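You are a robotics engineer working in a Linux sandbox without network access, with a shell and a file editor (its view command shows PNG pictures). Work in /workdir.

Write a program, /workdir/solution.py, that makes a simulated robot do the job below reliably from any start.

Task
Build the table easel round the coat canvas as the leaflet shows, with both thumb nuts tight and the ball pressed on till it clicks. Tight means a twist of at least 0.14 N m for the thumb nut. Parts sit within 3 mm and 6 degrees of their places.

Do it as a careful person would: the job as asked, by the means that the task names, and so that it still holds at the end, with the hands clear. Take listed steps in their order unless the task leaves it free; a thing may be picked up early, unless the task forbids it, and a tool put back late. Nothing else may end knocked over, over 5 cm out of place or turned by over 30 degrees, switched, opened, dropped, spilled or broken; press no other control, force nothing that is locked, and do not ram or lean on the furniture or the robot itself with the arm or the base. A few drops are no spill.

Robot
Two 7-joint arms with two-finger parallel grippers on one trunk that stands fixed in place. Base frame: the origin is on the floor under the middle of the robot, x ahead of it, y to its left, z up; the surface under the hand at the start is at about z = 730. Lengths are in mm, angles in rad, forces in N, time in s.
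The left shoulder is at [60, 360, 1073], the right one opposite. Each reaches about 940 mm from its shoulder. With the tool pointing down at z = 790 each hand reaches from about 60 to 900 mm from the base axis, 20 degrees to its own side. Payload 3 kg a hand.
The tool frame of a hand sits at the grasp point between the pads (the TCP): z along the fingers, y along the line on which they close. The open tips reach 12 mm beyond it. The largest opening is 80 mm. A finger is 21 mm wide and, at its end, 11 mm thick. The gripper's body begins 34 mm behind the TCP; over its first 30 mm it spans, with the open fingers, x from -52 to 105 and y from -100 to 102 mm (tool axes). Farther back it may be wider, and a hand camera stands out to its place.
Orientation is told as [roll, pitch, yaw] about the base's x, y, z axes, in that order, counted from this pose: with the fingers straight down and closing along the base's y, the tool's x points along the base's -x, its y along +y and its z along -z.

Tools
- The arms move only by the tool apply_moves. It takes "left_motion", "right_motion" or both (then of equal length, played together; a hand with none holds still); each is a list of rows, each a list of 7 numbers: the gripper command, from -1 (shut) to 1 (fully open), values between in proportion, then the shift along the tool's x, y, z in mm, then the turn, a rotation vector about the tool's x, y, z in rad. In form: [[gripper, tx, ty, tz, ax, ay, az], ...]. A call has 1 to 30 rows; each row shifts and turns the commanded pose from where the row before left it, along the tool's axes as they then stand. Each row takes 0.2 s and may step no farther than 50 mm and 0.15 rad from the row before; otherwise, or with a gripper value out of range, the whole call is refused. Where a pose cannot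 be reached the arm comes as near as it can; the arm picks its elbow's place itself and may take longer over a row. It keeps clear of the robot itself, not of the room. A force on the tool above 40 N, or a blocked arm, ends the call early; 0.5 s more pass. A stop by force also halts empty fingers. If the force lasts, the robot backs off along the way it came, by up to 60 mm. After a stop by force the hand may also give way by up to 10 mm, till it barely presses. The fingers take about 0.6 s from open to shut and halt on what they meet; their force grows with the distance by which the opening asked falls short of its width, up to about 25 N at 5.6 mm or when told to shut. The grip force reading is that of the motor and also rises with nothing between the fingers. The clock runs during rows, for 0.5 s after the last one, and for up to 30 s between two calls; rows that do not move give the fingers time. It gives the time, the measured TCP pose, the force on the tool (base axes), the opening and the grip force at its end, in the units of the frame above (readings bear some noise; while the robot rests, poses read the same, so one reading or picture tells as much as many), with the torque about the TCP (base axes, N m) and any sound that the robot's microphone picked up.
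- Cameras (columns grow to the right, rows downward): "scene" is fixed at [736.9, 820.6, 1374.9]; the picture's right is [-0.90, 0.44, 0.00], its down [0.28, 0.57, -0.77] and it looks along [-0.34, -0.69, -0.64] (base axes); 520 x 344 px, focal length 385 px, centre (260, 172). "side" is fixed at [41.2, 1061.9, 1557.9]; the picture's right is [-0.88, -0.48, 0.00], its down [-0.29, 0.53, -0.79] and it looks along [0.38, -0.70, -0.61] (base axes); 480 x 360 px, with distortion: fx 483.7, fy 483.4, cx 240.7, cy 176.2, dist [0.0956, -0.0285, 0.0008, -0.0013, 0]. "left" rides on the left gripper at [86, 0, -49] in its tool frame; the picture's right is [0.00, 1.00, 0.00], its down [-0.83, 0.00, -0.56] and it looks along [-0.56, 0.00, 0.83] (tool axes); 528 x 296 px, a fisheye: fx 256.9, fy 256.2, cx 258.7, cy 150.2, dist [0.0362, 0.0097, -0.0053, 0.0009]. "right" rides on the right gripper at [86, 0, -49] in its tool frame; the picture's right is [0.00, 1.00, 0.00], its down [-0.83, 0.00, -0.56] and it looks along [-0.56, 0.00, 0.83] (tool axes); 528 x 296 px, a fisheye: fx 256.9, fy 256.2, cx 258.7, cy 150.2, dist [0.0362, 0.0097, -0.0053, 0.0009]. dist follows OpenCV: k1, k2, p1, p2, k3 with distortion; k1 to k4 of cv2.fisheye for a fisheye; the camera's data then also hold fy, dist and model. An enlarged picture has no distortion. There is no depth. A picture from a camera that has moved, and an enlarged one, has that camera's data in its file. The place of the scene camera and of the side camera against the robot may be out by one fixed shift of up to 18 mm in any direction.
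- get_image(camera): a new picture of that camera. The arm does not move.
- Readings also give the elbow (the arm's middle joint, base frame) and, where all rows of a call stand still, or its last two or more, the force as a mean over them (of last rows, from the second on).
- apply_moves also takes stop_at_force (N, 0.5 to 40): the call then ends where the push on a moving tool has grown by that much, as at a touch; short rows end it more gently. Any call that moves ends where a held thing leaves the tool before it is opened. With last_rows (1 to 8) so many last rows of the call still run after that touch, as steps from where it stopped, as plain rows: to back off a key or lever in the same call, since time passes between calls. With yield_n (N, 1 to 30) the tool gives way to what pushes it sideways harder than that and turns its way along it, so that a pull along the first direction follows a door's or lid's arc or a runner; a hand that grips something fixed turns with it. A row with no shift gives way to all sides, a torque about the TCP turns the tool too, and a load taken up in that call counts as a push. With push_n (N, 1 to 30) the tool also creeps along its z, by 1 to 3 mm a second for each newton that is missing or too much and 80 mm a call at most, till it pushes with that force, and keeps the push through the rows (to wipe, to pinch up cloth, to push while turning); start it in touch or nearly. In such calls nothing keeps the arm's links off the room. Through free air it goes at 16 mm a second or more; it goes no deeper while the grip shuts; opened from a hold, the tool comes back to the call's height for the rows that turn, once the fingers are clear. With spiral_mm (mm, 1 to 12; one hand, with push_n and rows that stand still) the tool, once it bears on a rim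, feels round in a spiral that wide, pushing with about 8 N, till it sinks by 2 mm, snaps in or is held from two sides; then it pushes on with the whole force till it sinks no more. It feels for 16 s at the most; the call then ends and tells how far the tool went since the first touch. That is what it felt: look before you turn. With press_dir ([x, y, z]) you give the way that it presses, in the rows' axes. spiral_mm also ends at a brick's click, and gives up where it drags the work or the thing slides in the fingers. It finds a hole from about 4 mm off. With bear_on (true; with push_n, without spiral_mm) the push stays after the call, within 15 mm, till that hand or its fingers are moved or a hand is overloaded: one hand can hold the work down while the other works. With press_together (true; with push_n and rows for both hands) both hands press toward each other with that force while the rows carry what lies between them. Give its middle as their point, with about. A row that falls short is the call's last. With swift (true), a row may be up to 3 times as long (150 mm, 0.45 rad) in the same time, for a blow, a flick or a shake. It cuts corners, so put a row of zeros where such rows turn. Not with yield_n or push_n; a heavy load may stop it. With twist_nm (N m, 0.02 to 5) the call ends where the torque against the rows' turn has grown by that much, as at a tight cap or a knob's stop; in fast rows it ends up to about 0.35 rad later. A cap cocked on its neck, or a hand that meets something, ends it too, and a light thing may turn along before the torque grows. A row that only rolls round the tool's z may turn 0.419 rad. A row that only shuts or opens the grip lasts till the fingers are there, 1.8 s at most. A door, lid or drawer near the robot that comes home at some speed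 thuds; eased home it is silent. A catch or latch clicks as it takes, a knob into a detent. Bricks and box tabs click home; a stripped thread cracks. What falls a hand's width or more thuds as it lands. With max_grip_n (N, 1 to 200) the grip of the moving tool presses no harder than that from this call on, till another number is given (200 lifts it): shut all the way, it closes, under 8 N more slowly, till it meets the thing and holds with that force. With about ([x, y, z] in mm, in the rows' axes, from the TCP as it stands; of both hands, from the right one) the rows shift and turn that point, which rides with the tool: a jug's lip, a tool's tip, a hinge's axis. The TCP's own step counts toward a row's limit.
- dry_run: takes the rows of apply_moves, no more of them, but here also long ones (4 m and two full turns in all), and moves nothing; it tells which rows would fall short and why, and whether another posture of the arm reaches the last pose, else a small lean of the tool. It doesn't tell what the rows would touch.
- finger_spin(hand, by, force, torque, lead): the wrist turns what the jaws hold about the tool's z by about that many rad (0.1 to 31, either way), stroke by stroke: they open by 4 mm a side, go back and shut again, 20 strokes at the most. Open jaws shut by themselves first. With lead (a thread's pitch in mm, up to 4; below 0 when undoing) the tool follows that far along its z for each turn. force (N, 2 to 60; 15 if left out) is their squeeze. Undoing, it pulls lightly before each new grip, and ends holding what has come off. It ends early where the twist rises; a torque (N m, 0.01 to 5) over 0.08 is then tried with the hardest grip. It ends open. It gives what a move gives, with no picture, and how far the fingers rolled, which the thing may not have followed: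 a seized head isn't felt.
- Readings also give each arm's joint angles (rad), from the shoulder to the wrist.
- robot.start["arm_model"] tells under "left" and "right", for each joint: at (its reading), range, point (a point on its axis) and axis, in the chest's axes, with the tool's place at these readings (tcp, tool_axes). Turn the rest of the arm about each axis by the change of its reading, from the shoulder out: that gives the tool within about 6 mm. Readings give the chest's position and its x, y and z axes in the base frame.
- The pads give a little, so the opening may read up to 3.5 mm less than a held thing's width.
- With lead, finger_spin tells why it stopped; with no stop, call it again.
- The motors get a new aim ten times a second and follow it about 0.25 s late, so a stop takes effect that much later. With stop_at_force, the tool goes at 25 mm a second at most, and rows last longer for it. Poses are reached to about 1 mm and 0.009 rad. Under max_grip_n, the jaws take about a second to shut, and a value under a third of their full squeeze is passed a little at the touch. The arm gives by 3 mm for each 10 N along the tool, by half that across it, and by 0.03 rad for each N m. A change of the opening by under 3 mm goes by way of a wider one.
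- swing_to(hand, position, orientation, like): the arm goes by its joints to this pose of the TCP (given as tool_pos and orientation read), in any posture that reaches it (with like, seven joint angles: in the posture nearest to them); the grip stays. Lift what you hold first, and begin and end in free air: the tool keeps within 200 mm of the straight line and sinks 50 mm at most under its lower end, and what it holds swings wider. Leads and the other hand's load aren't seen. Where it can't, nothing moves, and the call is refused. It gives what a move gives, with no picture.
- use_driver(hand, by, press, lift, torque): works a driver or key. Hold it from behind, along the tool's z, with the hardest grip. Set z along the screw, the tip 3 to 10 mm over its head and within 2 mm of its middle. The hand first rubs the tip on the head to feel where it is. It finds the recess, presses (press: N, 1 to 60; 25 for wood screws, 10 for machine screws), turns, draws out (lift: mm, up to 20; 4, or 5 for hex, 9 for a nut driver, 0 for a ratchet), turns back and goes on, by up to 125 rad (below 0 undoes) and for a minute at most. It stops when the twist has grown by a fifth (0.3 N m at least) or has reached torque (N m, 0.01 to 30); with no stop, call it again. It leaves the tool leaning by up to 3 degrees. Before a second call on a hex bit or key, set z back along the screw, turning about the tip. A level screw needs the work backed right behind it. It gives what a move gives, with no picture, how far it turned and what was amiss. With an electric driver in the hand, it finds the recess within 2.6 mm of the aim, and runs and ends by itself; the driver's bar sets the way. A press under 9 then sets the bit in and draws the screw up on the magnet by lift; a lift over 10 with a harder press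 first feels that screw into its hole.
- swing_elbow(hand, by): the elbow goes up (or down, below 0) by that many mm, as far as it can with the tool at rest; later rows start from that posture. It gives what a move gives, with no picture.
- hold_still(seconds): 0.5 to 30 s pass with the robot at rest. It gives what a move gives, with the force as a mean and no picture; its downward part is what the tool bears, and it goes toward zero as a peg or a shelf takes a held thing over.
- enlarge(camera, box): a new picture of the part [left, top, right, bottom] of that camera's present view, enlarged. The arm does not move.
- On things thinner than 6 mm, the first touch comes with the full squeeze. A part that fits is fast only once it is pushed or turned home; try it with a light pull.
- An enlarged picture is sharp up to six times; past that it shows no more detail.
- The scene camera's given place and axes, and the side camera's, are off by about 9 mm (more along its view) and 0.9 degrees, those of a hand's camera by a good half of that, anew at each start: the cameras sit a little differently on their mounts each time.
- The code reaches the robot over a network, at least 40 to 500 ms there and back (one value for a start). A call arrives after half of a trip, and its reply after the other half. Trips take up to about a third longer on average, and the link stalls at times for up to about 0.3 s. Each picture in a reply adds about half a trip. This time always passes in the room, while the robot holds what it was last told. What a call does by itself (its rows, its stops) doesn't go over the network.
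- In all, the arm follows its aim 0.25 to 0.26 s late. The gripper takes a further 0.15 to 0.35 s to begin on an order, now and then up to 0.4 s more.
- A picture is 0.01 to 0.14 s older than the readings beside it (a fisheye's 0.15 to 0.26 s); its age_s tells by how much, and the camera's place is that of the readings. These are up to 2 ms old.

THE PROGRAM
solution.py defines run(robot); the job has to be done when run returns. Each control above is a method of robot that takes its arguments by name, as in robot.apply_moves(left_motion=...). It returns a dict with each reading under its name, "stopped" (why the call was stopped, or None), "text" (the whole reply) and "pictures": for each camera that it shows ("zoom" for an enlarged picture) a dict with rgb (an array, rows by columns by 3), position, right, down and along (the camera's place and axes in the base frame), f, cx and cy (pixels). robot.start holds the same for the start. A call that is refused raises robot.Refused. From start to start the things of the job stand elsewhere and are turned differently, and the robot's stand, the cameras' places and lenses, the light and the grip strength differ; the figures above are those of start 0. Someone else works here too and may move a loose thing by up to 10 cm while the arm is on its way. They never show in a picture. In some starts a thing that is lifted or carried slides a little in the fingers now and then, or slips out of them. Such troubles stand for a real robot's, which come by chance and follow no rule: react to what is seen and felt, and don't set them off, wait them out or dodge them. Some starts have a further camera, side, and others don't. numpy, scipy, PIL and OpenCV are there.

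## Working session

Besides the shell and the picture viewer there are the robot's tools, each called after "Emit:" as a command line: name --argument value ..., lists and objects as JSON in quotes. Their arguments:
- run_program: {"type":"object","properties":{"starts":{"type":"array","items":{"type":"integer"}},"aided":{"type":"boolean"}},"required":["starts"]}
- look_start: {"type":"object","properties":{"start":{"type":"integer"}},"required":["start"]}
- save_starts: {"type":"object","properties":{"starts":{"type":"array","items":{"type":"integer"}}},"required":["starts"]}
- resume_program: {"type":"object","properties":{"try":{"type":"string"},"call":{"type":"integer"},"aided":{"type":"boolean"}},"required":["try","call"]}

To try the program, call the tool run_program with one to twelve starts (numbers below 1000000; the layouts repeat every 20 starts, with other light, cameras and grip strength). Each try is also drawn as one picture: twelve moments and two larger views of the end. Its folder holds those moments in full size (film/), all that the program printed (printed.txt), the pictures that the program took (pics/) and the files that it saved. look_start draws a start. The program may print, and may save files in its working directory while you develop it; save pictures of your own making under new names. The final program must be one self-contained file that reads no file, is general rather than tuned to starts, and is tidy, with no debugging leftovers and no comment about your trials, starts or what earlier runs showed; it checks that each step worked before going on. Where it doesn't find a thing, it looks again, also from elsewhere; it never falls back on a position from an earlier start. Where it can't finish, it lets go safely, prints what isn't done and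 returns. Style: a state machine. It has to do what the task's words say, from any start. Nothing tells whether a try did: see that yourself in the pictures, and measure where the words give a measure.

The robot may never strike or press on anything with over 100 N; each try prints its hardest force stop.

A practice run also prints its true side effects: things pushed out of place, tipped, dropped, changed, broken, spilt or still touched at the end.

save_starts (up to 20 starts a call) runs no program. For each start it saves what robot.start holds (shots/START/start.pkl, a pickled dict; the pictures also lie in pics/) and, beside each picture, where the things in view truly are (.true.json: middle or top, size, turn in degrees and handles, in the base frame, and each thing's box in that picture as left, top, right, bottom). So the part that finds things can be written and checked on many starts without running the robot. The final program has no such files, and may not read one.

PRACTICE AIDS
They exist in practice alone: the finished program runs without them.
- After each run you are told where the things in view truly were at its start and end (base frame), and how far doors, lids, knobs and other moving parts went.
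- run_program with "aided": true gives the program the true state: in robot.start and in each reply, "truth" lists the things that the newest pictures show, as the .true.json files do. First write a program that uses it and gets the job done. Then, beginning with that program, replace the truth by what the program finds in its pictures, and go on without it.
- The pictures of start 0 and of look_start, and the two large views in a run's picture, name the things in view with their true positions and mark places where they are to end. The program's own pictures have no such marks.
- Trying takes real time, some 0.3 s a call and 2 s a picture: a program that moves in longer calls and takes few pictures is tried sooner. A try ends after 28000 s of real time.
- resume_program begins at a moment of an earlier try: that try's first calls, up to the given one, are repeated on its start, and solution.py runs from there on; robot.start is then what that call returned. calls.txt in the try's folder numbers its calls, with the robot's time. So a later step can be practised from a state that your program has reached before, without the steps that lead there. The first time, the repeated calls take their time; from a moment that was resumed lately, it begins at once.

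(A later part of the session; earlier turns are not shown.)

Emit:
run_program --starts '[146,156,157,158,159,160,161,162,163,164,165]'

```text
start 146: the program ran to its end; ended at 2154 s after 1143 calls; force stops 0; side effects: none; picture: runs/052_start146/film.png
truly, at the start (base frame, mm): easel upright middle [515.0, 317.0, 753.0], turned 108.0 degrees; brass peg middle [636.0, -240.0, 744.0], turned -66.0 degrees; easel upright middle [567.0, 317.0, 753.0], turned 108.0 degrees; brass peg middle [794.0, -5.0, 744.0], turned 65.0 degrees; easel ledge middle [637.0, 315.0, 746.0], turned -90.0 degrees; head rail middle [715.0, 315.0, 747.0], turned -90.0 degrees; easel mast middle [775.0, 316.0, 755.0], turned 155.0 degrees; coat canvas middle [770.0, -195.0, 813.0], turned -90.0 degrees; canvas clamp middle [492.0, -225.0, 746.0], turned 125.0 degrees; pencil drawer middle [608.0, -350.0, 741.0], turned -47.0 degrees; blue water pot middle [570.0, 37.0, 753.0], turned -107.0 degrees; short red brush middle [693.0, -145.0, 751.0], turned -180.0 degrees; thumb nut middle [489.0, -11.0, 745.0], turned -131.0 degrees; thumb nut middle [643.0, -98.0, 745.0], turned 137.0 degrees; ball finial middle [578.0, -35.0, 750.0], turned -128.0 degrees; easel box middle [687.0, 80.0, 770.0], turned -90.0 degrees
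truly, at the end (base frame, mm): easel upright middle [726.0, 130.0, 861.0], turned -92.0 degrees; brass peg middle [710.0, 131.0, 816.0], turned -92.0 degrees; easel upright middle [726.0, 31.0, 861.0], turned -91.0 degrees; brass peg middle [711.0, 31.0, 816.0], turned -95.0 degrees; easel ledge middle [709.0, 80.0, 831.0], turned -90.0 degrees; head rail middle [735.0, 81.0, 925.0], turned -89.0 degrees; easel mast middle [743.0, 81.0, 968.0], turned -90.0 degrees; coat canvas middle [712.0, 80.0, 910.0], turned -89.0 degrees; canvas clamp middle [733.0, 81.0, 987.0], turned -90.0 degrees; pencil drawer middle [662.0, 81.0, 757.0], turned -90.0 degrees; blue water pot middle [637.0, 18.0, 790.0], turned -110.0 degrees; short red brush middle [631.0, 103.0, 788.0], turned 0.0 degrees; thumb nut middle [737.0, 130.0, 940.0], turned 32.0 degrees; thumb nut middle [737.0, 31.0, 940.0], turned -174.0 degrees; ball finial middle [751.0, 81.0, 1018.0], turned -35.0 degrees
The easel is built.

start 156: the program ran to its end; ended at 2164 s after 1168 calls; force stops 0; side effects: none; picture: runs/052_start156/film.png
truly, at the start (base frame, mm): easel upright middle [465.0, 267.0, 753.0], turned 112.0 degrees; brass peg middle [674.0, -270.0, 744.0], turned 131.0 degrees; easel upright middle [517.0, 267.0, 753.0], turned 112.0 degrees; brass peg middle [388.0, -194.0, 750.0], turned 125.0 degrees; easel ledge middle [587.0, 265.0, 746.0], turned -90.0 degrees; head rail middle [650.0, 333.0, 747.0], turned 98.0 degrees; easel mast middle [725.0, 266.0, 755.0], turned 162.0 degrees; coat canvas middle [720.0, -245.0, 813.0], turned -90.0 degrees; canvas clamp middle [578.0, -121.0, 746.0], turned 159.0 degrees; pencil drawer middle [444.0, -82.0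, 749.0], turned 150.0 degrees; blue water pot middle [724.0, -371.0, 745.0], turned 52.0 degrees; short red brush middle [643.0, -195.0, 751.0], turned -180.0 degrees; thumb nut middle [471.0, -375.0, 737.0], turned 59.0 degrees; thumb nut middle [742.0, -28.0, 745.0], turned -74.0 degrees; ball finial middle [648.0, -360.0, 742.0], turned 95.0 degrees; easel box middle [638.0, 30.0, 770.0], turned -90.0 degrees
truly, at the end (base frame, mm): easel upright middle [676.0, 80.0, 861.0], turned -92.0 degrees; brass peg middle [661.0, -19.0, 816.0], turned 65.0 degrees; easel upright middle [676.0, -19.0, 861.0], turned -91.0 degrees; brass peg middle [660.0, 80.0, 816.0], turned 90.0 degrees; easel ledge middle [659.0, 30.0, 831.0], turned -90.0 degrees; head rail middle [685.0, 30.0, 925.0], turned 91.0 degrees; easel mast middle [692.0, 30.0, 968.0], turned -90.0 degrees; coat canvas middle [662.0, 29.0, 910.0], turned -89.0 degrees; canvas clamp middle [681.0, 30.0, 987.0], turned -90.0 degrees; pencil drawer middle [612.0, 30.0, 757.0], turned -90.0 degrees; blue water pot middle [588.0, -32.0, 790.0], turned -95.0 degrees; short red brush middle [581.0, 54.0, 788.0], turned 0.0 degrees; thumb nut middle [687.0, -19.0, 940.0], turned 124.0 degrees; thumb nut middle [687.0, 80.0, 940.0], turned 5.0 degrees; ball finial middle [700.0, 30.0, 1018.0], turned 32.0 degrees
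CONFIRM: the canvas did not go in
The easel is built.

start 157: the program ran to its end; ended at 2161 s after 1087 calls; force stops 0; side effects: none; picture: runs/052_start157/film.png
truly, at the start (base frame, mm): easel upright middle [515.0, 367.0, 753.0], turned 108.0 degrees; brass peg middle [467.0, -61.0, 744.0], turned -92.0 degrees; easel upright middle [567.0, 367.0, 753.0], turned 108.0 degrees; brass peg middle [598.0, -255.0, 750.0], turned -54.0 degrees; easel ledge middle [643.0, 344.0, 746.0], turned 102.0 degrees; head rail middle [715.0, 365.0, 747.0], turned -90.0 degrees; easel mast middle [775.0, 366.0, 755.0], turned 156.0 degrees; coat canvas middle [770.0, -145.0, 813.0], turned -90.0 degrees; canvas clamp middle [677.0, -208.0, 745.0], turned 180.0 degrees; pencil drawer middle [520.0, 181.0, 749.0], turned 175.0 degrees; blue water pot middle [782.0, -276.0, 745.0], turned 154.0 degrees; short red brush middle [693.0, -95.0, 751.0], turned -180.0 degrees; thumb nut middle [727.0, -202.0, 745.0], turned -26.0 degrees; thumb nut middle [479.0, 77.0, 745.0], turned 13.0 degrees; ball finial middle [558.0, 83.0, 750.0], turned -82.0 degrees; easel work mat middle [640.0, 130.0, 744.0], turned -90.0 degrees
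truly, at the end (base frame, mm): easel upright middle [726.0, 180.0, 861.0], turned -92.0 degrees; brass peg middle [711.0, 81.0, 816.0], turned -92.0 degrees; easel upright middle [726.0, 81.0, 861.0], turned -91.0 degrees; brass peg middle [711.0, 181.0, 816.0], turned -88.0 degrees; easel ledge middle [709.0, 130.0, 831.0], turned -90.0 degrees; head rail middle [735.0, 130.0, 925.0], turned -89.0 degrees; easel mast middle [743.0, 130.0, 968.0], turned -89.0 degrees; coat canvas middle [712.0, 130.0, 910.0], turned -89.0 degrees; canvas clamp middle [733.0, 130.0, 987.0], turned -89.0 degrees; pencil drawer middle [664.0, 131.0, 757.0], turned -90.0 degrees; blue water pot middle [638.0, 68.0, 790.0], turned 13.0 degrees; short red brush middle [632.0, 154.0, 788.0], turned 0.0 degrees; thumb nut middle [737.0, 180.0, 940.0], turned -120.0 degrees; thumb nut middle [738.0, 81.0, 940.0], turned -168.0 degrees; ball finial middle [752.0, 130.0, 1018.0], turned -164.0 degrees
PICK: the pot is no longer where it was
The easel is built.

start 158: the program ran to its end; ended at 2221 s after 1155 calls; force stops 0; side effects: none; picture: runs/052_start158/film.png
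truly, at the start (base frame, mm): easel upright middle [365.0, 317.0, 753.0], turned 106.0 degrees; brass peg middle [341.0, 32.0, 744.0], turned -81.0 degrees; easel upright middle [417.0, 317.0, 753.0], turned 106.0 degrees; brass peg middle [503.0, -36.0, 744.0], turned -137.0 degrees; easel ledge middle [495.0, 333.0, 746.0], turned -104.0 degrees; head rail middle [565.0, 315.0, 747.0], turned -90.0 degrees; easel mast middle [625.0, 316.0, 755.0], turned 151.0 degrees; coat canvas middle [620.0, -195.0, 813.0], turned -90.0 degrees; canvas clamp middle [607.0, -75.0, 751.0], turned -90.0 degrees; pencil drawer middle [344.0, -290.0, 747.0], turned 157.0 degrees; blue water pot middle [504.0, -331.0, 745.0], turned -4.0 degrees; short red brush middle [543.0, -145.0, 751.0], turned -180.0 degrees; thumb nut middle [456.0, -85.0, 745.0], turned 167.0 degrees; thumb nut middle [330.0, -85.0, 745.0], turned -47.0 degrees; ball finial middle [725.0, -211.0, 742.0], turned 174.0 degrees; easel box middle [538.0, 80.0, 770.0], turned -90.0 degrees
truly, at the end (base frame, mm): easel upright middle [576.0, 130.0, 861.0], turned -92.0 degrees; brass peg middle [561.0, 31.0, 816.0], turned -90.0 degrees; easel upright middle [576.0, 30.0, 861.0], turned -91.0 degrees; brass peg middle [560.0, 130.0, 816.0], turned -91.0 degrees; easel ledge middle [559.0, 80.0, 831.0], turned -90.0 degrees; head rail middle [585.0, 80.0, 925.0], turned -89.0 degrees; easel mast middle [593.0, 81.0, 968.0], turned -89.0 degrees; coat canvas middle [561.0, 80.0, 910.0], turned -90.0 degrees; canvas clamp middle [583.0, 81.0, 987.0], turned -89.0 degrees; pencil drawer middle [512.0, 80.0, 757.0], turned -90.0 degrees; blue water pot middle [488.0, 19.0, 790.0], turned -176.0 degrees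; short red brush middle [481.0, 105.0, 788.0], turned 0.0 degrees; thumb nut middle [587.0, 30.0, 940.0], turned -33.0 degrees; thumb nut middle [587.0, 130.0, 940.0], turned 34.0 degrees; ball finial middle [602.0, 81.0, 1018.0], turned -121.0 degrees
The easel is built.

start 159: the program ran to its end; ended at 2440 s after 1175 calls; force stops 0; side effects: none; picture: runs/052_start159/film.png
truly, at the start (base frame, mm): easel upright middle [365.0, 217.0, 753.0], turned 108.0 degrees; brass peg middle [503.0, -150.0, 744.0], turned 84.0 degrees; easel upright middle [417.0, 217.0, 753.0], turned 108.0 degrees; brass peg middle [346.0, -116.0, 744.0], turned 49.0 degrees; easel ledge middle [483.0, 287.0, 746.0], turned 91.0 degrees; head rail middle [550.0, 241.0, 747.0], turned -87.0 degrees; easel mast middle [625.0, 216.0, 755.0], turned 155.0 degrees; coat canvas middle [620.0, -295.0, 813.0], turned -90.0 degrees; canvas clamp middle [364.0, -18.0, 746.0], turned 60.0 degrees; pencil drawer middle [413.0, -175.0, 749.0], turned -90.0 degrees; blue water pot middle [487.0, -369.0, 753.0], turned 171.0 degrees; short red brush middle [543.0, -245.0, 751.0], turned -180.0 degrees; thumb nut middle [310.0, -184.0, 739.0], turned 103.0 degrees; thumb nut middle [595.0, -212.0, 745.0], turned 90.0 degrees; ball finial middle [376.0, -297.0, 750.0], turned -18.0 degrees; easel leaflet middle [791.0, -96.0, 863.0], turned -84.0 degrees
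truly, at the end (base frame, mm): easel upright middle [576.0, 30.0, 861.0], turned -91.0 degrees; brass peg middle [561.0, 30.0, 816.0], turned -115.0 degrees; easel upright middle [577.0, -70.0, 861.0], turned -91.0 degrees; brass peg middle [562.0, -69.0, 816.0], turned 112.0 degrees; easel ledge middle [560.0, -20.0, 831.0], turned -90.0 degrees; head rail middle [586.0, -20.0, 925.0], turned -89.0 degrees; easel mast middle [594.0, -20.0, 968.0], turned -89.0 degrees; coat canvas middle [562.0, -21.0, 910.0], turned -89.0 degrees; canvas clamp middle [585.0, -21.0, 987.0], turned -89.0 degrees; pencil drawer middle [514.0, -21.0, 757.0], turned -90.0 degrees; blue water pot middle [489.0, -82.0, 790.0], turned 38.0 degrees; short red brush middle [482.0, 4.0, 788.0], turned -180.0 degrees; thumb nut middle [588.0, 30.0, 940.0], turned -35.0 degrees; thumb nut middle [589.0, -70.0, 940.0], turned 75.0 degrees; ball finial middle [604.0, -21.0, 1018.0], turned -117.0 degrees
PICK: the peg slipped out of the fingers
RECOVER: the left arm was stopped: stopped in row 1 (left hand): the held thing left the tool; the commanded pose is now the measured one
The easel is built.

start 160: the program ran to its end; ended at 2136 s after 1119 calls; force stops 0; side effects: none; picture: runs/052_start160/film.png
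truly, at the start (base frame, mm): easel upright middle [415.0, 417.0, 753.0], turned 104.0 degrees; brass peg middle [693.0, -191.0, 750.0], turned 138.0 degrees; easel upright middle [467.0, 417.0, 753.0], turned 104.0 degrees; brass peg middle [481.0, 159.0, 744.0], turned -157.0 degrees; easel ledge middle [559.0, 440.0, 746.0], turned 52.0 degrees; head rail middle [433.0, 218.0, 747.0], turned 82.0 degrees; easel mast middle [675.0, 416.0, 755.0], turned 148.0 degrees; coat canvas middle [670.0, -95.0, 813.0], turned -90.0 degrees; canvas clamp middle [385.0, -29.0, 746.0], turned -111.0 degrees; pencil drawer middle [576.0, -210.0, 746.0], turned -30.0 degrees; blue water pot middle [474.0, -166.0, 753.0], turned 28.0 degrees; short red brush middle [593.0, -45.0, 751.0], turned -180.0 degrees; thumb nut middle [404.0, 110.0, 745.0], turned 21.0 degrees; thumb nut middle [382.0, -263.0, 737.0], turned 48.0 degrees; ball finial middle [795.0, -88.0, 742.0], turned 169.0 degrees; easel box middle [588.0, 180.0, 770.0], turned -90.0 degrees
truly, at the end (base frame, mm): easel upright middle [626.0, 230.0, 861.0], turned -92.0 degrees; easel upright middle [626.0, 130.0, 861.0], turned -91.0 degrees; brass peg middle [611.0, 231.0, 816.0], turned -95.0 degrees; easel ledge middle [609.0, 180.0, 831.0], turned -90.0 degrees; head rail middle [636.0, 180.0, 925.0], turned 91.0 degrees; easel mast middle [642.0, 180.0, 968.0], turned -89.0 degrees; coat canvas middle [612.0, 179.0, 910.0], turned -89.0 degrees; canvas clamp middle [632.0, 180.0, 987.0], turned -89.0 degrees; pencil drawer middle [564.0, 180.0, 757.0], turned -90.0 degrees; blue water pot middle [538.0, 119.0, 790.0], turned -148.0 degrees; short red brush middle [531.0, 205.0, 788.0], turned 0.0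 degrees; thumb nut middle [638.0, 130.0, 940.0], turned 122.0 degrees; thumb nut middle [638.0, 230.0, 940.0], turned 154.0 degrees; ball finial middle [650.0, 180.0, 1018.0], turned -176.0 degrees
PICK: the rail slipped out of the fingers
RECOVER: the left arm was stopped: stopped in row 1 (left hand): the held thing left the tool; the commanded pose is now the measured one
PICK: the ball is no longer where it was
The easel is built.

start 161: the program ran to its end; ended at 3161 s after 1518 calls; force stops 0; side effects: none; picture: runs/052_start161/film.png
truly, at the start (base frame, mm): easel upright middle [565.0, 217.0, 753.0], turned 109.0 degrees; brass peg middle [580.0, -75.0, 744.0], turned 44.0 degrees; easel upright middle [617.0, 217.0, 753.0], turned 109.0 degrees; brass peg middle [493.0, -176.0, 750.0], turned -5.0 degrees; easel ledge middle [687.0, 215.0, 746.0], turned -90.0 degrees; head rail middle [766.0, 253.0, 747.0], turned -99.0 degrees; easel mast middle [825.0, 216.0, 755.0], turned 159.0 degrees; coat canvas middle [820.0, -295.0, 813.0], turned -90.0 degrees; canvas clamp middle [635.0, -414.0, 738.0], turned -128.0 degrees; pencil drawer middle [613.0, -175.0, 749.0], turned -90.0 degrees; blue water pot middle [511.0, -38.0, 750.0], turned -121.0 degrees; short red brush middle [743.0, -245.0, 751.0], turned -180.0 degrees; thumb nut middle [775.0, -340.0, 745.0], turned -173.0 degrees; thumb nut middle [687.0, -410.0, 737.0], turned 179.0 degrees; ball finial middle [715.0, -141.0, 750.0], turned 2.0 degrees; easel work mat middle [690.0, -20.0, 744.0], turned -90.0 degrees
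truly, at the end (base frame, mm): easel upright middle [778.0, 30.0, 861.0], turned -90.0 degrees; brass peg middle [763.0, -70.0, 816.0], turned -88.0 degrees; easel upright middle [779.0, -70.0, 861.0], turned -90.0 degrees; brass peg middle [762.0, 30.0, 816.0], turned -68.0 degrees; easel ledge middle [761.0, -20.0, 831.0], turned -89.0 degrees; head rail middle [788.0, -20.0, 925.0], turned 91.0 degrees; easel mast middle [796.0, -20.0, 968.0], turned -89.0 degrees; coat canvas middle [764.0, -20.0, 910.0], turned -89.0 degrees; canvas clamp middle [787.0, -20.0, 987.0], turned -89.0 degrees; pencil drawer middle [716.0, -21.0, 757.0], turned -90.0 degrees; blue water pot middle [691.0, -83.0, 790.0], turned 73.0 degrees; short red brush middle [682.0, 4.0, 788.0], turned 1.0 degrees; thumb nut middle [790.0, -70.0, 940.0], turned 104.0 degrees; thumb nut middle [789.0, 30.0, 940.0], turned -56.0 degrees; ball finial middle [806.0, -20.0, 1018.0], turned -37.0 degrees
PICK: the rail slipped out of the fingers
INSERT: the canvas does not find its way in
CONFIRM: the canvas did not go in
PICK: the clamp slipped out of the fingers
The easel is built.

start 162: the program ran to its end; ended at 2335 s after 1135 calls; force stops 0; side effects: none; picture: runs/052_start162/film.png
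truly, at the start (base frame, mm): easel upright middle [515.0, 217.0, 753.0], turned 106.0 degrees; brass peg middle [516.0, -238.0, 745.0], turned -150.0 degrees; easel upright middle [567.0, 217.0, 753.0], turned 106.0 degrees; brass peg middle [515.0, -362.0, 744.0], turned 1.0 degrees; easel ledge middle [637.0, 215.0, 746.0], turned -90.0 degrees; head rail middle [712.0, 173.0, 747.0], turned 97.0 degrees; easel mast middle [775.0, 216.0, 755.0], turned 154.0 degrees; coat canvas middle [770.0, -295.0, 813.0], turned -90.0 degrees; canvas clamp middle [719.0, -401.0, 738.0], turned 99.0 degrees; pencil drawer middle [536.0, -10.0, 749.0], turned 169.0 degrees; blue water pot middle [455.0, -322.0, 749.0], turned 16.0 degrees; short red brush middle [693.0, -245.0, 751.0], turned -180.0 degrees; thumb nut middle [611.0, -438.0, 737.0], turned -18.0 degrees; thumb nut middle [820.0, -300.0, 740.0], turned -17.0 degrees; ball finial middle [653.0, -361.0, 750.0], turned -20.0 degrees; easel box middle [688.0, -20.0, 770.0], turned -90.0 degrees
truly, at the end (base frame, mm): easel upright middle [726.0, 30.0, 861.0], turned -92.0 degrees; brass peg middle [711.0, -69.0, 816.0], turned -97.0 degrees; easel upright middle [726.0, -70.0, 861.0], turned -91.0 degrees; brass peg middle [711.0, 30.0, 816.0], turned 86.0 degrees; easel ledge middle [709.0, -20.0, 831.0], turned -90.0 degrees; head rail middle [736.0, -20.0, 925.0], turned 91.0 degrees; easel mast middle [744.0, -20.0, 968.0], turned -89.0 degrees; coat canvas middle [712.0, -19.0, 910.0], turned -90.0 degrees; canvas clamp middle [734.0, -20.0, 987.0], turned -89.0 degrees; pencil drawer middle [663.0, -20.0, 757.0], turned -90.0 degrees; blue water pot middle [638.0, -81.0, 790.0], turned -179.0 degrees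; short red brush middle [631.0, 3.0, 788.0], turned 0.0 degrees; thumb nut middle [737.0, 30.0, 940.0], turned 86.0 degrees; thumb nut middle [738.0, -69.0, 940.0], turned -148.0 degrees; ball finial middle [754.0, -20.0, 1018.0], turned 101.0 degrees
The easel is built.

start 163: the program ran to its end; ended at 2079 s after 1052 calls; force stops 0; side effects: none; picture: runs/052_start163/film.png
truly, at the start (base frame, mm): easel upright middle [465.0, 367.0, 753.0], turned 109.0 degrees; brass peg middle [807.0, -103.0, 750.0], turned -29.0 degrees; easel upright middle [517.0, 367.0, 753.0], turned 109.0 degrees; brass peg middle [400.0, -22.0, 750.0], turned -147.0 degrees; easel ledge middle [587.0, 365.0, 746.0], turned -90.0 degrees; head rail middle [665.0, 365.0, 747.0], turned -90.0 degrees; easel mast middle [725.0, 366.0, 755.0], turned 162.0 degrees; coat canvas middle [720.0, -145.0, 813.0], turned -90.0 degrees; canvas clamp middle [786.0, -188.0, 742.0], turned 123.0 degrees; pencil drawer middle [445.0, 197.0, 749.0], turned -1.0 degrees; blue water pot middle [452.0, -241.0, 745.0], turned -53.0 degrees; short red brush middle [643.0, -95.0, 751.0], turned -180.0 degrees; thumb nut middle [543.0, 2.0, 745.0], turned 171.0 degrees; thumb nut middle [641.0, -233.0, 741.0], turned 179.0 degrees; ball finial middle [477.0, 31.0, 750.0], turned 151.0 degrees; easel box middle [638.0, 130.0, 770.0], turned -90.0 degrees
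truly, at the end (base frame, mm): easel upright middle [676.0, 180.0, 861.0], turned -92.0 degrees; brass peg middle [661.0, 80.0, 816.0], turned 95.0 degrees; easel upright middle [676.0, 80.0, 861.0], turned -91.0 degrees; brass peg middle [661.0, 180.0, 816.0], turned -97.0 degrees; easel ledge middle [659.0, 130.0, 831.0], turned -90.0 degrees; head rail middle [685.0, 130.0, 925.0], turned -89.0 degrees; easel mast middle [692.0, 130.0, 968.0], turned -89.0 degrees; coat canvas middle [661.0, 131.0, 910.0], turned -90.0 degrees; canvas clamp middle [682.0, 130.0, 988.0], turned -89.0 degrees; pencil drawer middle [614.0, 130.0, 757.0], turned -90.0 degrees; blue water pot middle [588.0, 68.0, 790.0], turned 151.0 degrees; short red brush middle [582.0, 153.0, 788.0], turned 0.0 degrees; thumb nut middle [687.0, 80.0, 940.0], turned -6.0 degrees; thumb nut middle [687.0, 180.0, 940.0], turned 120.0 degrees; ball finial middle [700.0, 130.0, 1018.0], turned -177.0 degrees
The easel is built.

start 164: the program ran to its end; ended at 2048 s after 1090 calls; force stops 0; side effects: none; picture: runs/052_start164/film.png
truly, at the start (base frame, mm): easel upright middle [515.0, 317.0, 753.0], turned 108.0 degrees; brass peg middle [534.0, -48.0, 744.0], turned -114.0 degrees; easel upright middle [567.0, 317.0, 753.0], turned 108.0 degrees; brass peg middle [440.0, -237.0, 750.0], turned 45.0 degrees; easel ledge middle [641.0, 294.0, 746.0], turned -80.0 degrees; head rail middle [715.0, 315.0, 747.0], turned -90.0 degrees; easel mast middle [775.0, 316.0, 755.0], turned 154.0 degrees; coat canvas middle [770.0, -195.0, 813.0], turned -90.0 degrees; canvas clamp middle [828.0, -253.0, 742.0], turned 136.0 degrees; pencil drawer middle [506.0,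 19.0, 749.0], turned 98.0 degrees; blue water pot middle [647.0, -129.0, 753.0], turned 25.0 degrees; short red brush middle [693.0, -145.0, 751.0], turned -180.0 degrees; thumb nut middle [605.0, -321.0, 737.0], turned -148.0 degrees; thumb nut middle [578.0, -247.0, 745.0], turned 30.0 degrees; ball finial middle [683.0, -246.0, 750.0], turned 92.0 degrees; easel work mat middle [640.0, 80.0, 744.0], turned -90.0 degrees
truly, at the end (base frame, mm): easel upright middle [726.0, 130.0, 861.0], turned -92.0 degrees; brass peg middle [711.0, 30.0, 816.0], turned -92.0 degrees; easel upright middle [726.0, 30.0, 861.0], turned -91.0 degrees; brass peg middle [710.0, 130.0, 816.0], turned 65.0 degrees; easel ledge middle [709.0, 80.0, 831.0], turned -90.0 degrees; head rail middle [735.0, 81.0, 925.0], turned -89.0 degrees; easel mast middle [743.0, 81.0, 968.0], turned -90.0 degrees; coat canvas middle [712.0, 79.0, 910.0], turned -90.0 degrees; canvas clamp middle [733.0, 81.0, 987.0], turned -90.0 degrees; pencil drawer middle [663.0, 80.0, 757.0], turned -90.0 degrees; blue water pot middle [639.0, 18.0, 790.0], turned 7.0 degrees; short red brush middle [632.0, 105.0, 788.0], turned 0.0 degrees; thumb nut middle [737.0, 130.0, 940.0], turned -66.0 degrees; thumb nut middle [737.0, 30.0, 940.0], turned 57.0 degrees; ball finial middle [752.0, 81.0, 1018.0], turned 13.0 degrees
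The easel is built.

start 165: the program ran to its end; ended at 1435 s after 735 calls; force stops 0; side effects: none; picture: runs/052_start165/film.png
truly, at the start (base frame, mm): easel upright middle [415.0, 417.0, 753.0], turned 106.0 degrees; brass peg middle [636.0, -98.0, 744.0], turned -138.0 degrees; easel upright middle [467.0, 417.0, 753.0], turned 106.0 degrees; brass peg middle [444.0, -94.0, 744.0], turned 7.0 degrees; easel ledge middle [571.0, 411.0, 746.0], turned -70.0 degrees; head rail middle [757.0, 455.0, 743.0], turned -115.0 degrees; easel mast middle [675.0, 416.0, 755.0], turned 152.0 degrees; coat canvas middle [670.0, -95.0, 813.0], turned -90.0 degrees; canvas clamp middle [459.0, 28.0, 746.0], turned 73.0 degrees; pencil drawer middle [438.0, 201.0, 749.0], turned -29.0 degrees; blue water pot middle [389.0, 24.0, 753.0], turned 165.0 degrees; short red brush middle [593.0, -45.0, 751.0], turned -180.0 degrees; thumb nut middle [722.0, -138.0, 741.0], turned -87.0 degrees; thumb nut middle [475.0, -229.0, 737.0], turned 13.0 degrees; ball finial middle [501.0, -154.0, 750.0], turned 77.0 degrees; easel box middle [588.0, 180.0, 770.0], turned -90.0 degrees
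truly, at the end (base frame, mm): easel upright middle [626.0, 230.0, 861.0], turned -90.0 degrees; brass peg middle [611.0, 130.0, 816.0], turned -90.0 degrees; easel upright middle [627.0, 130.0, 861.0], turned -90.0 degrees; brass peg middle [609.0, 229.0, 816.0], turned -86.0 degrees; easel ledge middle [610.0, 180.0, 831.0], turned -90.0 degrees; head rail middle [820.0, 561.0, 739.0], turned -152.0 degrees; easel mast middle [675.0, 416.0, 755.0], turned 157.0 degrees; coat canvas middle [631.0, -356.0, 805.0], turned -90.0 degrees; canvas clamp middle [459.0, 28.0, 746.0], turned 73.0 degrees; pencil drawer middle [438.0, 201.0, 749.0], turned -29.0 degrees; blue water pot middle [389.0, 24.0, 753.0], turned 165.0 degrees; short red brush middle [593.0, -45.0, 751.0], turned -180.0 degrees; thumb nut middle [722.0, -138.0, 741.0], turned -87.0 degrees; thumb nut middle [475.0, -229.0, 737.0], turned 13.0 degrees; ball finial middle [501.0, -154.0, 750.0], turned 77.0 degrees
PICK: the peg slipped out of the fingers
PICK: the rail slipped out of the fingers
RECOVER: the left arm was stopped: stopped in row 1 (left hand): the held thing left the tool; the commanded pose is now the measured one
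HAND_OVER: the rail slipped out of the fingers
Not done: head rail, right thumb nut, left thumb nut, mast, canvas, clamp, ball, drawer, pot, brush
```

```bash
cd /workdir; cmp solution.py dev/final_v3.py && echo same; ls runs | tail -12; for s in 156 160 161 165; do echo "== $s"; cat runs/052_start$s/printed.txt; ls runs/052_start$s/pics | tail -4; done
```

```text
same
051_start146
052_start146
052_start156
052_start157
052_start158
052_start159
052_start160
052_start161
052_start162
052_start163
052_start164
052_start165
== 156
CONFIRM: the canvas did not go in
The easel is built.
989_zoom.json
989_zoom.png
997_zoom.json
997_zoom.png
== 160
PICK: the rail slipped out of the fingers
RECOVER: the left arm was stopped: stopped in row 1 (left hand): the held thing left the tool; the commanded pose is now the measured one
PICK: the ball is no longer where it was
The easel is built.
991_zoom.json
991_zoom.png
997_zoom.json
997_zoom.png
== 161
PICK: the rail slipped out of the fingers
INSERT: the canvas does not find its way in
CONFIRM: the canvas did not go in
PICK: the clamp slipped out of the fingers
The easel is built.
966_zoom.json
966_zoom.png
967_zoom.json
967_zoom.png
== 165
PICK: the peg slipped out of the fingers
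PICK: the rail slipped out of the fingers
RECOVER: the left arm was stopped: stopped in row 1 (left hand): the held thing left the tool; the commanded pose is now the measured one
HAND_OVER: the rail slipped out of the fingers
Not done: head rail, right thumb nut, left thumb nut, mast, canvas, clamp, ball, drawer, pot, brush
775_zoom.json
775_zoom.png
781_zoom.json
781_zoom.png
```

View /workdir/runs/052_start165/film.png

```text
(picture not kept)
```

```bash
cd /workdir; wc -l runs/052_start165/calls.txt; grep -n -i -E "thud|left the tool" runs/052_start165/calls.txt | cut -c1-220 | head; tail -25 runs/052_start165/calls.txt | cut -c1-160; ls runs/052_start160
python3 - <<'E'
import os,re
from PIL import Image, ImageDraw
def last(s,n=4):
    d=f'runs/052_start{s}/pics'
    fs=sorted((f for f in os.listdir(d) if f.endswith('.png')), key=lambda f:int(f.split('_')[0]))
    return [os.path.join(d,f) for f in fs[-n:]]
for name,group in (('a',(156,157,158,159,160)),('b',(161,162,163,164,146))):
    W,H=400,300
    sheet=Image.new('RGB',(4*W,len(group)*H))
    for r,s in enumerate(group):
        for c,f in enumerate(last(s)):
            im=Image.open(f).convert('RGB').rotate(180); im.thumbnail((W,H))
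            sheet.paste(im,(c*W,r*H))
        ImageDraw.Draw(sheet).text((5,r*H+5),str(s),fill=(255,255,0))
    sheet.save(f'dev/review_052_{name}.png')
E
```

```text
735 runs/052_start165/calls.txt
711 1380.8 s swing_to
712 1383.8 s swing_to
713 1384.5 s swing_to
714 1385.7 s hold_still
715 1385.8 s enlarge
716 1388.6 s swing_to
717 1389.8 s hold_still
718 1389.8 s enlarge
719 1392.1 s swing_to
720 1394.8 s swing_to
721 1397.6 s swing_to
722 1399.0 s swing_to
723 1400.2 s hold_still
724 1400.3 s enlarge
725 1413.0 s apply_moves
726 1414.9 s swing_to
727 1415.8 s swing_to
728 1418.0 s apply_moves
729 1420.4 s apply_moves
730 1423.8 s apply_moves
731 1427.0 s apply_moves
732 1428.4 s apply_moves
733 1430.5 s swing_to
734 1433.8 s swing_to
735 1435.3 s swing_to
calls.txt
film
film.png
pics
printed.txt
solution.py
```

View /workdir/dev/review_052_a.png

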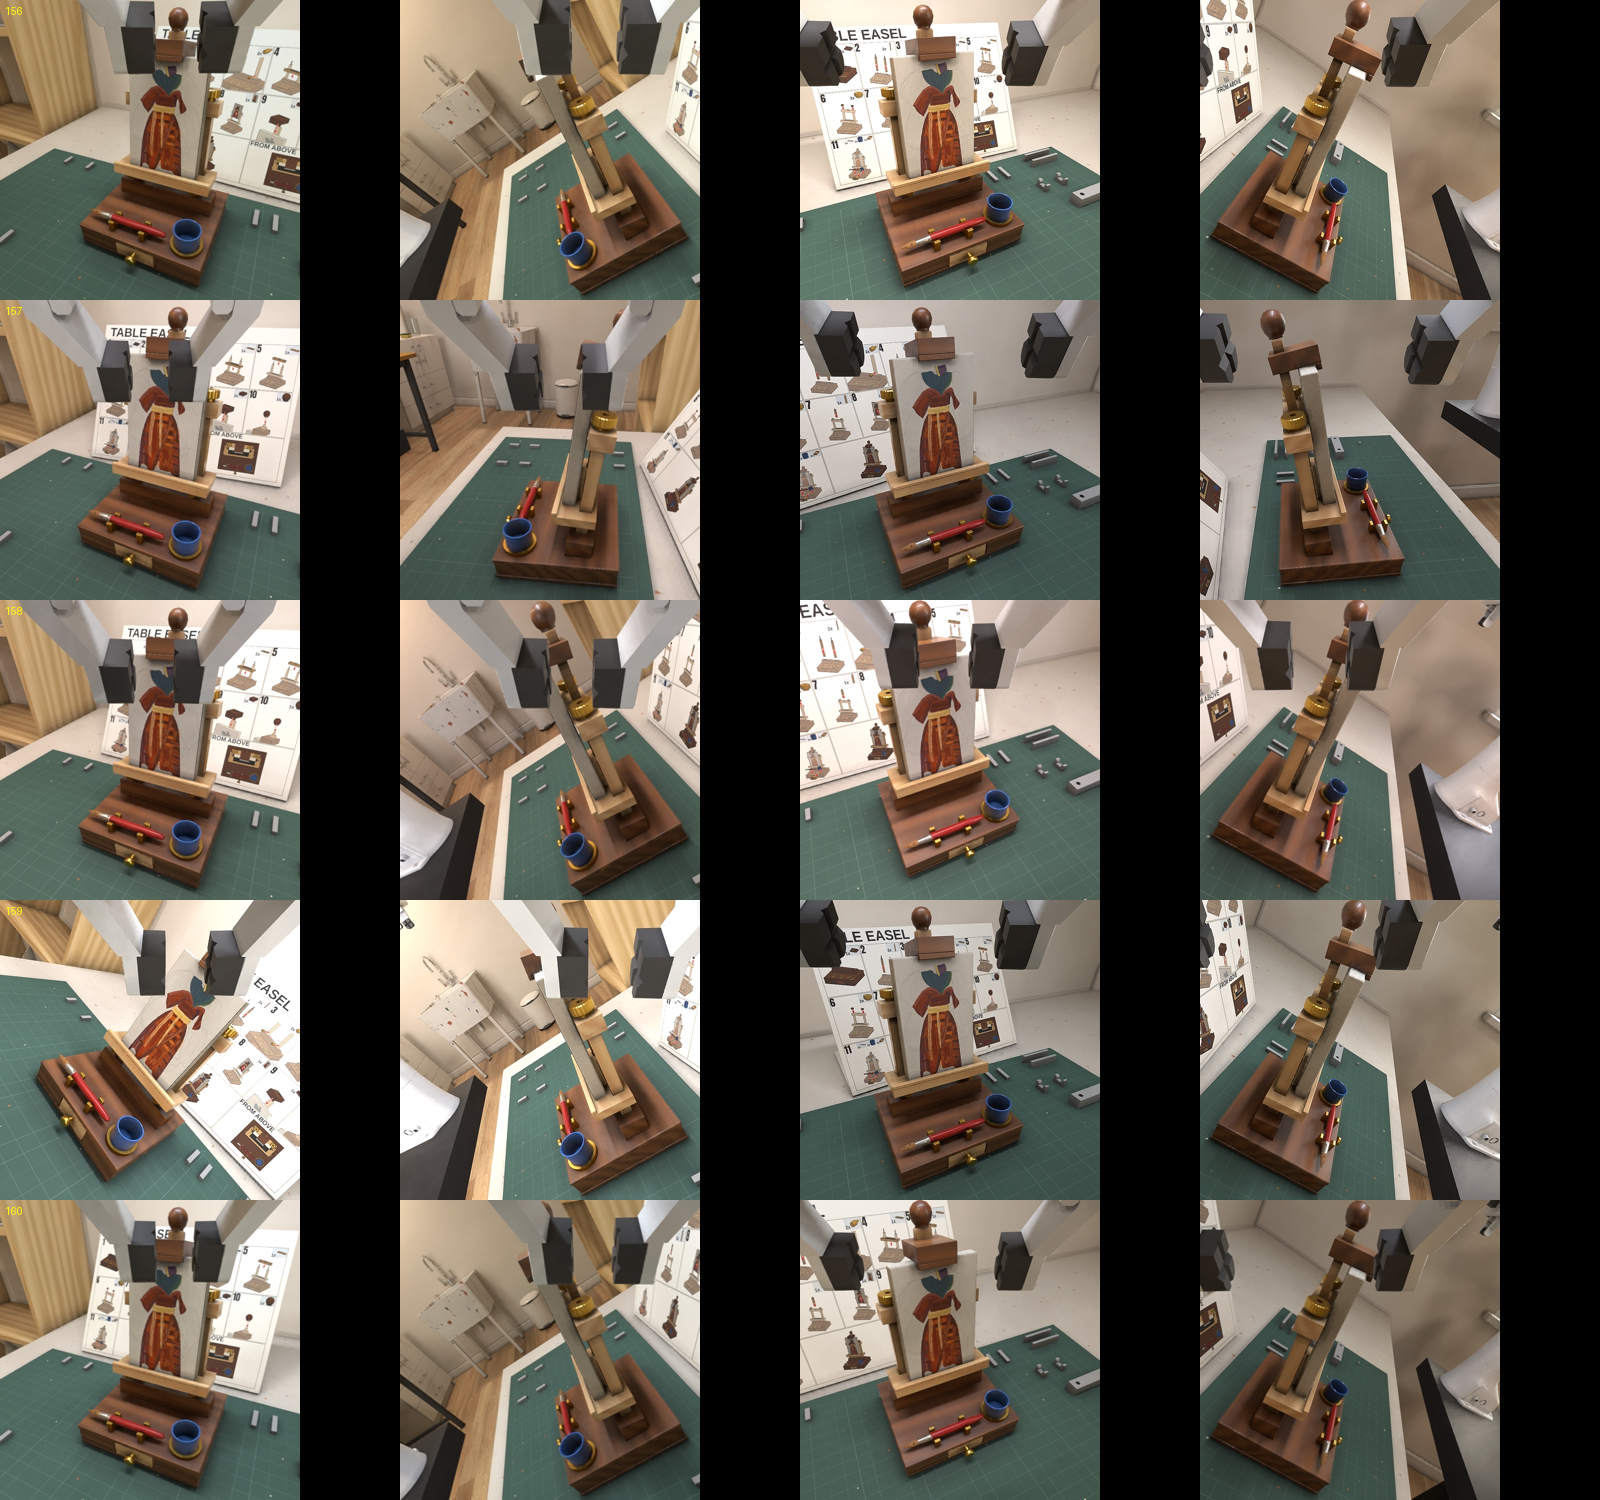

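View /workdir/dev/review_052_b.png

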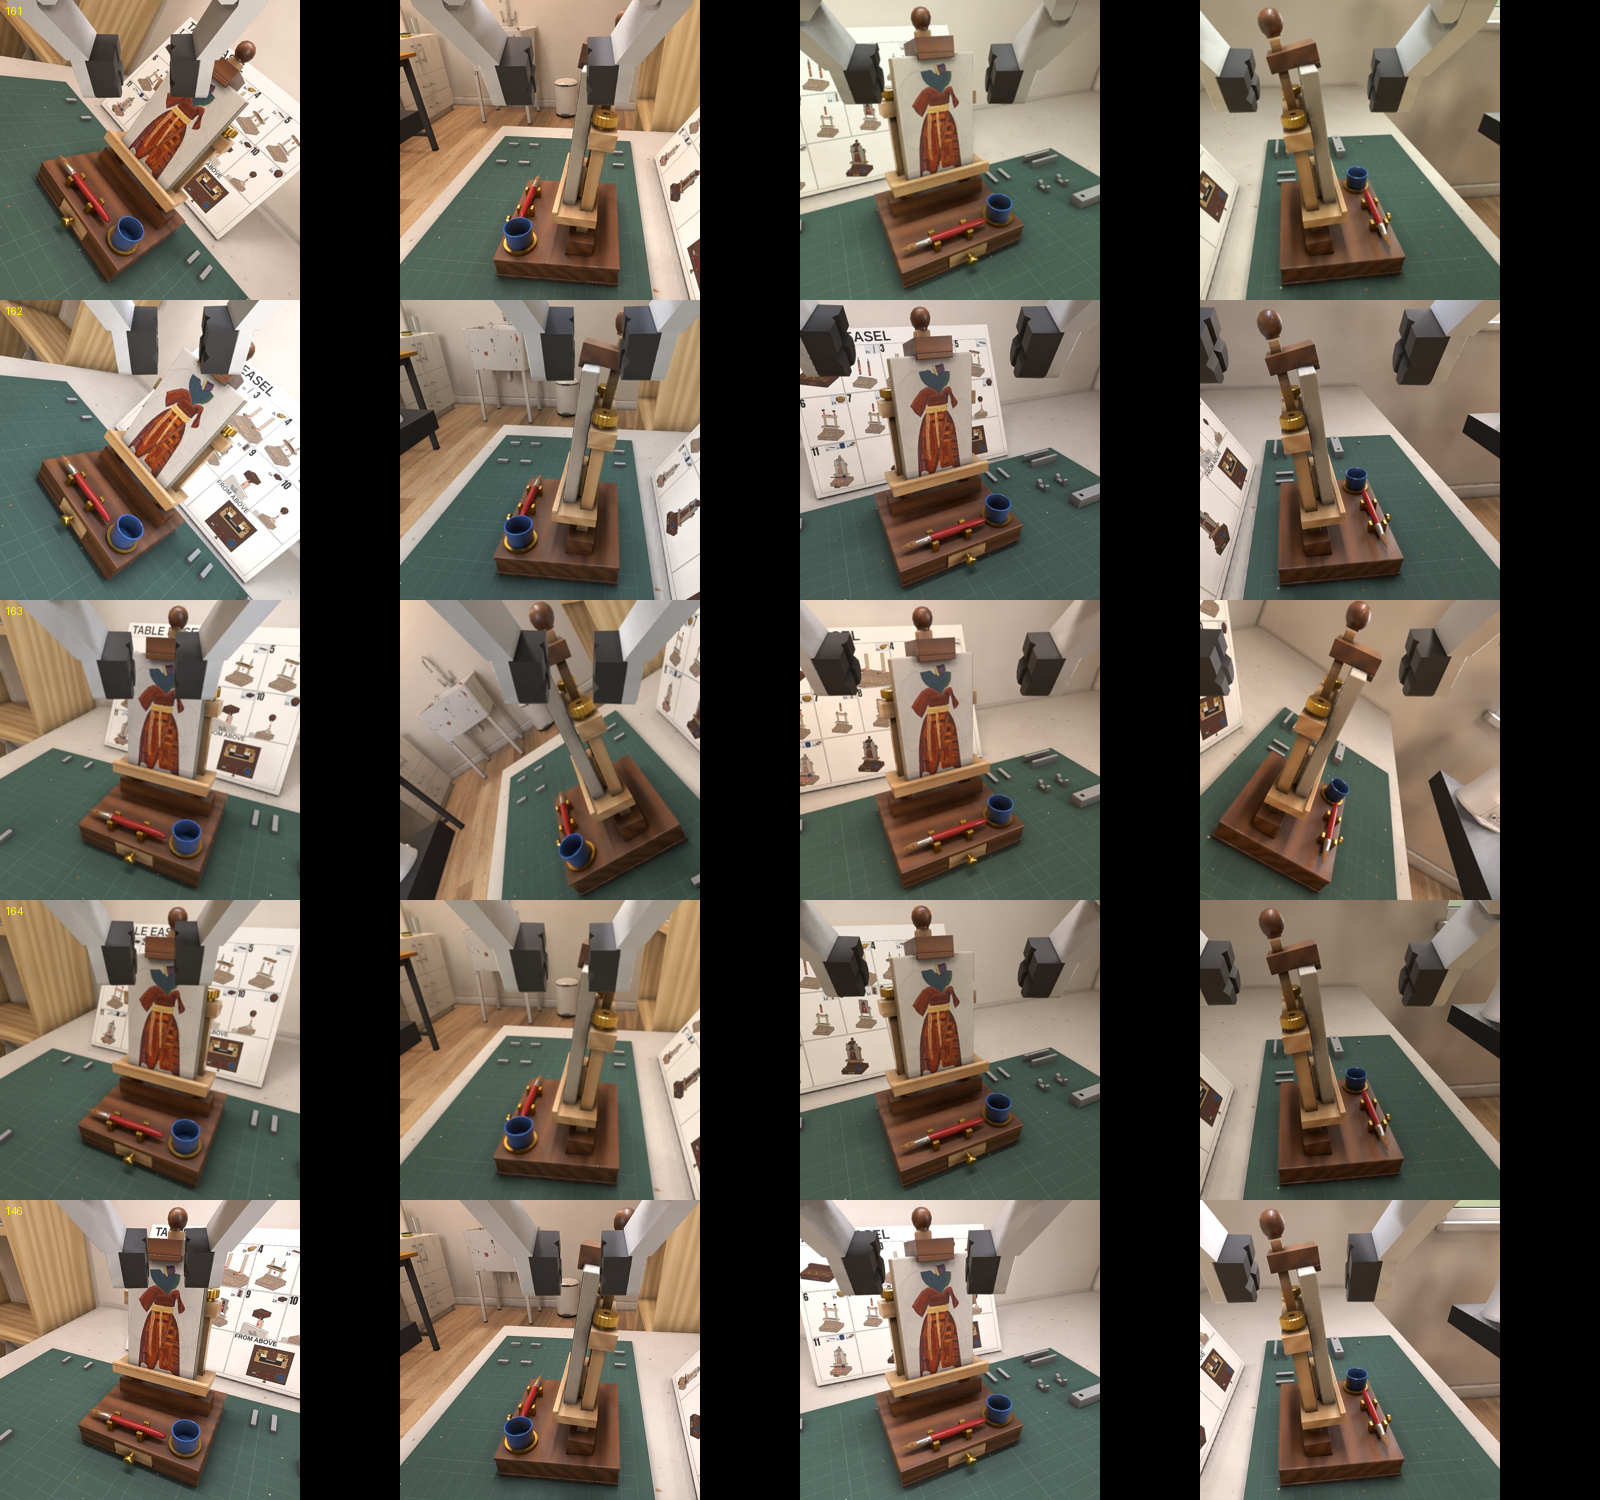

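```bash
cd /workdir; grep -n "Not done" -B45 -A12 src/k_builder.py | cut -c1-130 | head -120
python3 - <<'E'
import os
from PIL import Image, ImageDraw
def pics(s):
    d=f'runs/052_start{s}/pics'
    return [os.path.join(d,f) for f in sorted((f for f in os.listdir(d) if f.endswith('.png')), key=lambda f:int(f.split('_')[0]))]
def sheet(fs,name,cols=6,W=260,H=260):
    rows=-(-len(fs)//cols)
    out=Image.new('RGB',(cols*W,rows*H))
    for i,f in enumerate(fs):
        im=Image.open(f).convert('RGB'); im.thumbnail((W,H))
        out.paste(im,((i%cols)*W,(i//cols)*H))
        ImageDraw.Draw(out).text(((i%cols)*W+4,(i//cols)*H+4),os.path.basename(f),fill=(255,255,0))
    out.save(name)
sheet(pics(165)[-30:],'dev/end_165.png')
p=pics(160); print(len(p))
sheet(p[len(p)*22//100:len(p)*22//100+30],'dev/pegs_160.png')
E
```

```text
489-        if self.easel.lost:
490-            self.easel.move_to(self.scout.find_box())
491-        if holder:
492-            return State.CARRY
493-        if self.failed in (*AT_EASEL, State.VERIFY):
494-            return State.VERIFY
495-        if part in world.loose() and world.lift(part.shape, part.pose) > 14:
496-            self.scout.look_for(part)
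497-        elif self.failed is State.PICK and self.visits[State.PICK] % 3 == 2:
498-            self.scout.take_stock()
499-        return State.FIND
500-
501-    def review(self):
502-        """Look the finished easel over from several sides."""
503-        views = [view for arm in self.rig.arms[::-1] for view in self.scout.views_from(
504-            arm, [(azimuth * arm.outward[1], 30, 330) for azimuth in (15, 85)], self.easel.parts.values(), 340)]
505-        if not views:
506-            raise Trouble('the easel cannot be seen')
507-        self.easel.follow_box(views)
508-        self.easel.measure(views)
509-        snap('review', views, [(t.shape, t.pose) for t in self.easel.parts.values()], self.world.screens())  # dev
510-        note('final', *[f'{step.name}: {p6(inv(self.easel.place(step)) @ self.easel.parts[step.name].pose)}' for step in STEPS
511-        return State.NEXT_STEP if self.doubt(views, 0.55) else State.FINISH
512-
513-    def finish(self):
514-        """Take the hands away."""
515-        for arm in self.rig.arms:
516-            park(self.world, arm)
517-        print('The easel is built.')
518-        return State.DONE
519-
520-    def give_up(self):
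521-        """Put down what is held, take the hands away, and tell what is not done."""
522-        for arm in self.rig.arms:
523-            with contextlib.suppress(*FAULTS):
524-                if arm.held:
525-                    self.arm = arm
526-                    self.option = plan_drop(self.world, self.rig, arm.held, self.hold())
527-                    self.put_down()
528-            with contextlib.suppress(*FAULTS):
529-                if arm.held:
530-                    lower_anyhow(self.world, arm)
531-                get_clear(self.world, arm)
532-                park(self.world, arm)
533-        done = set(self.easel.parts) - {self.step and self.step.name} if self.easel else ()
534:        print('Not done:', ', '.join(step.name for step in STEPS if step.name not in done) or 'the last check')
535-        return State.DONE
536-
537-
538-def run(robot):
539-    cv2.setNumThreads(1)
540-    Builder(robot).run()
269
```

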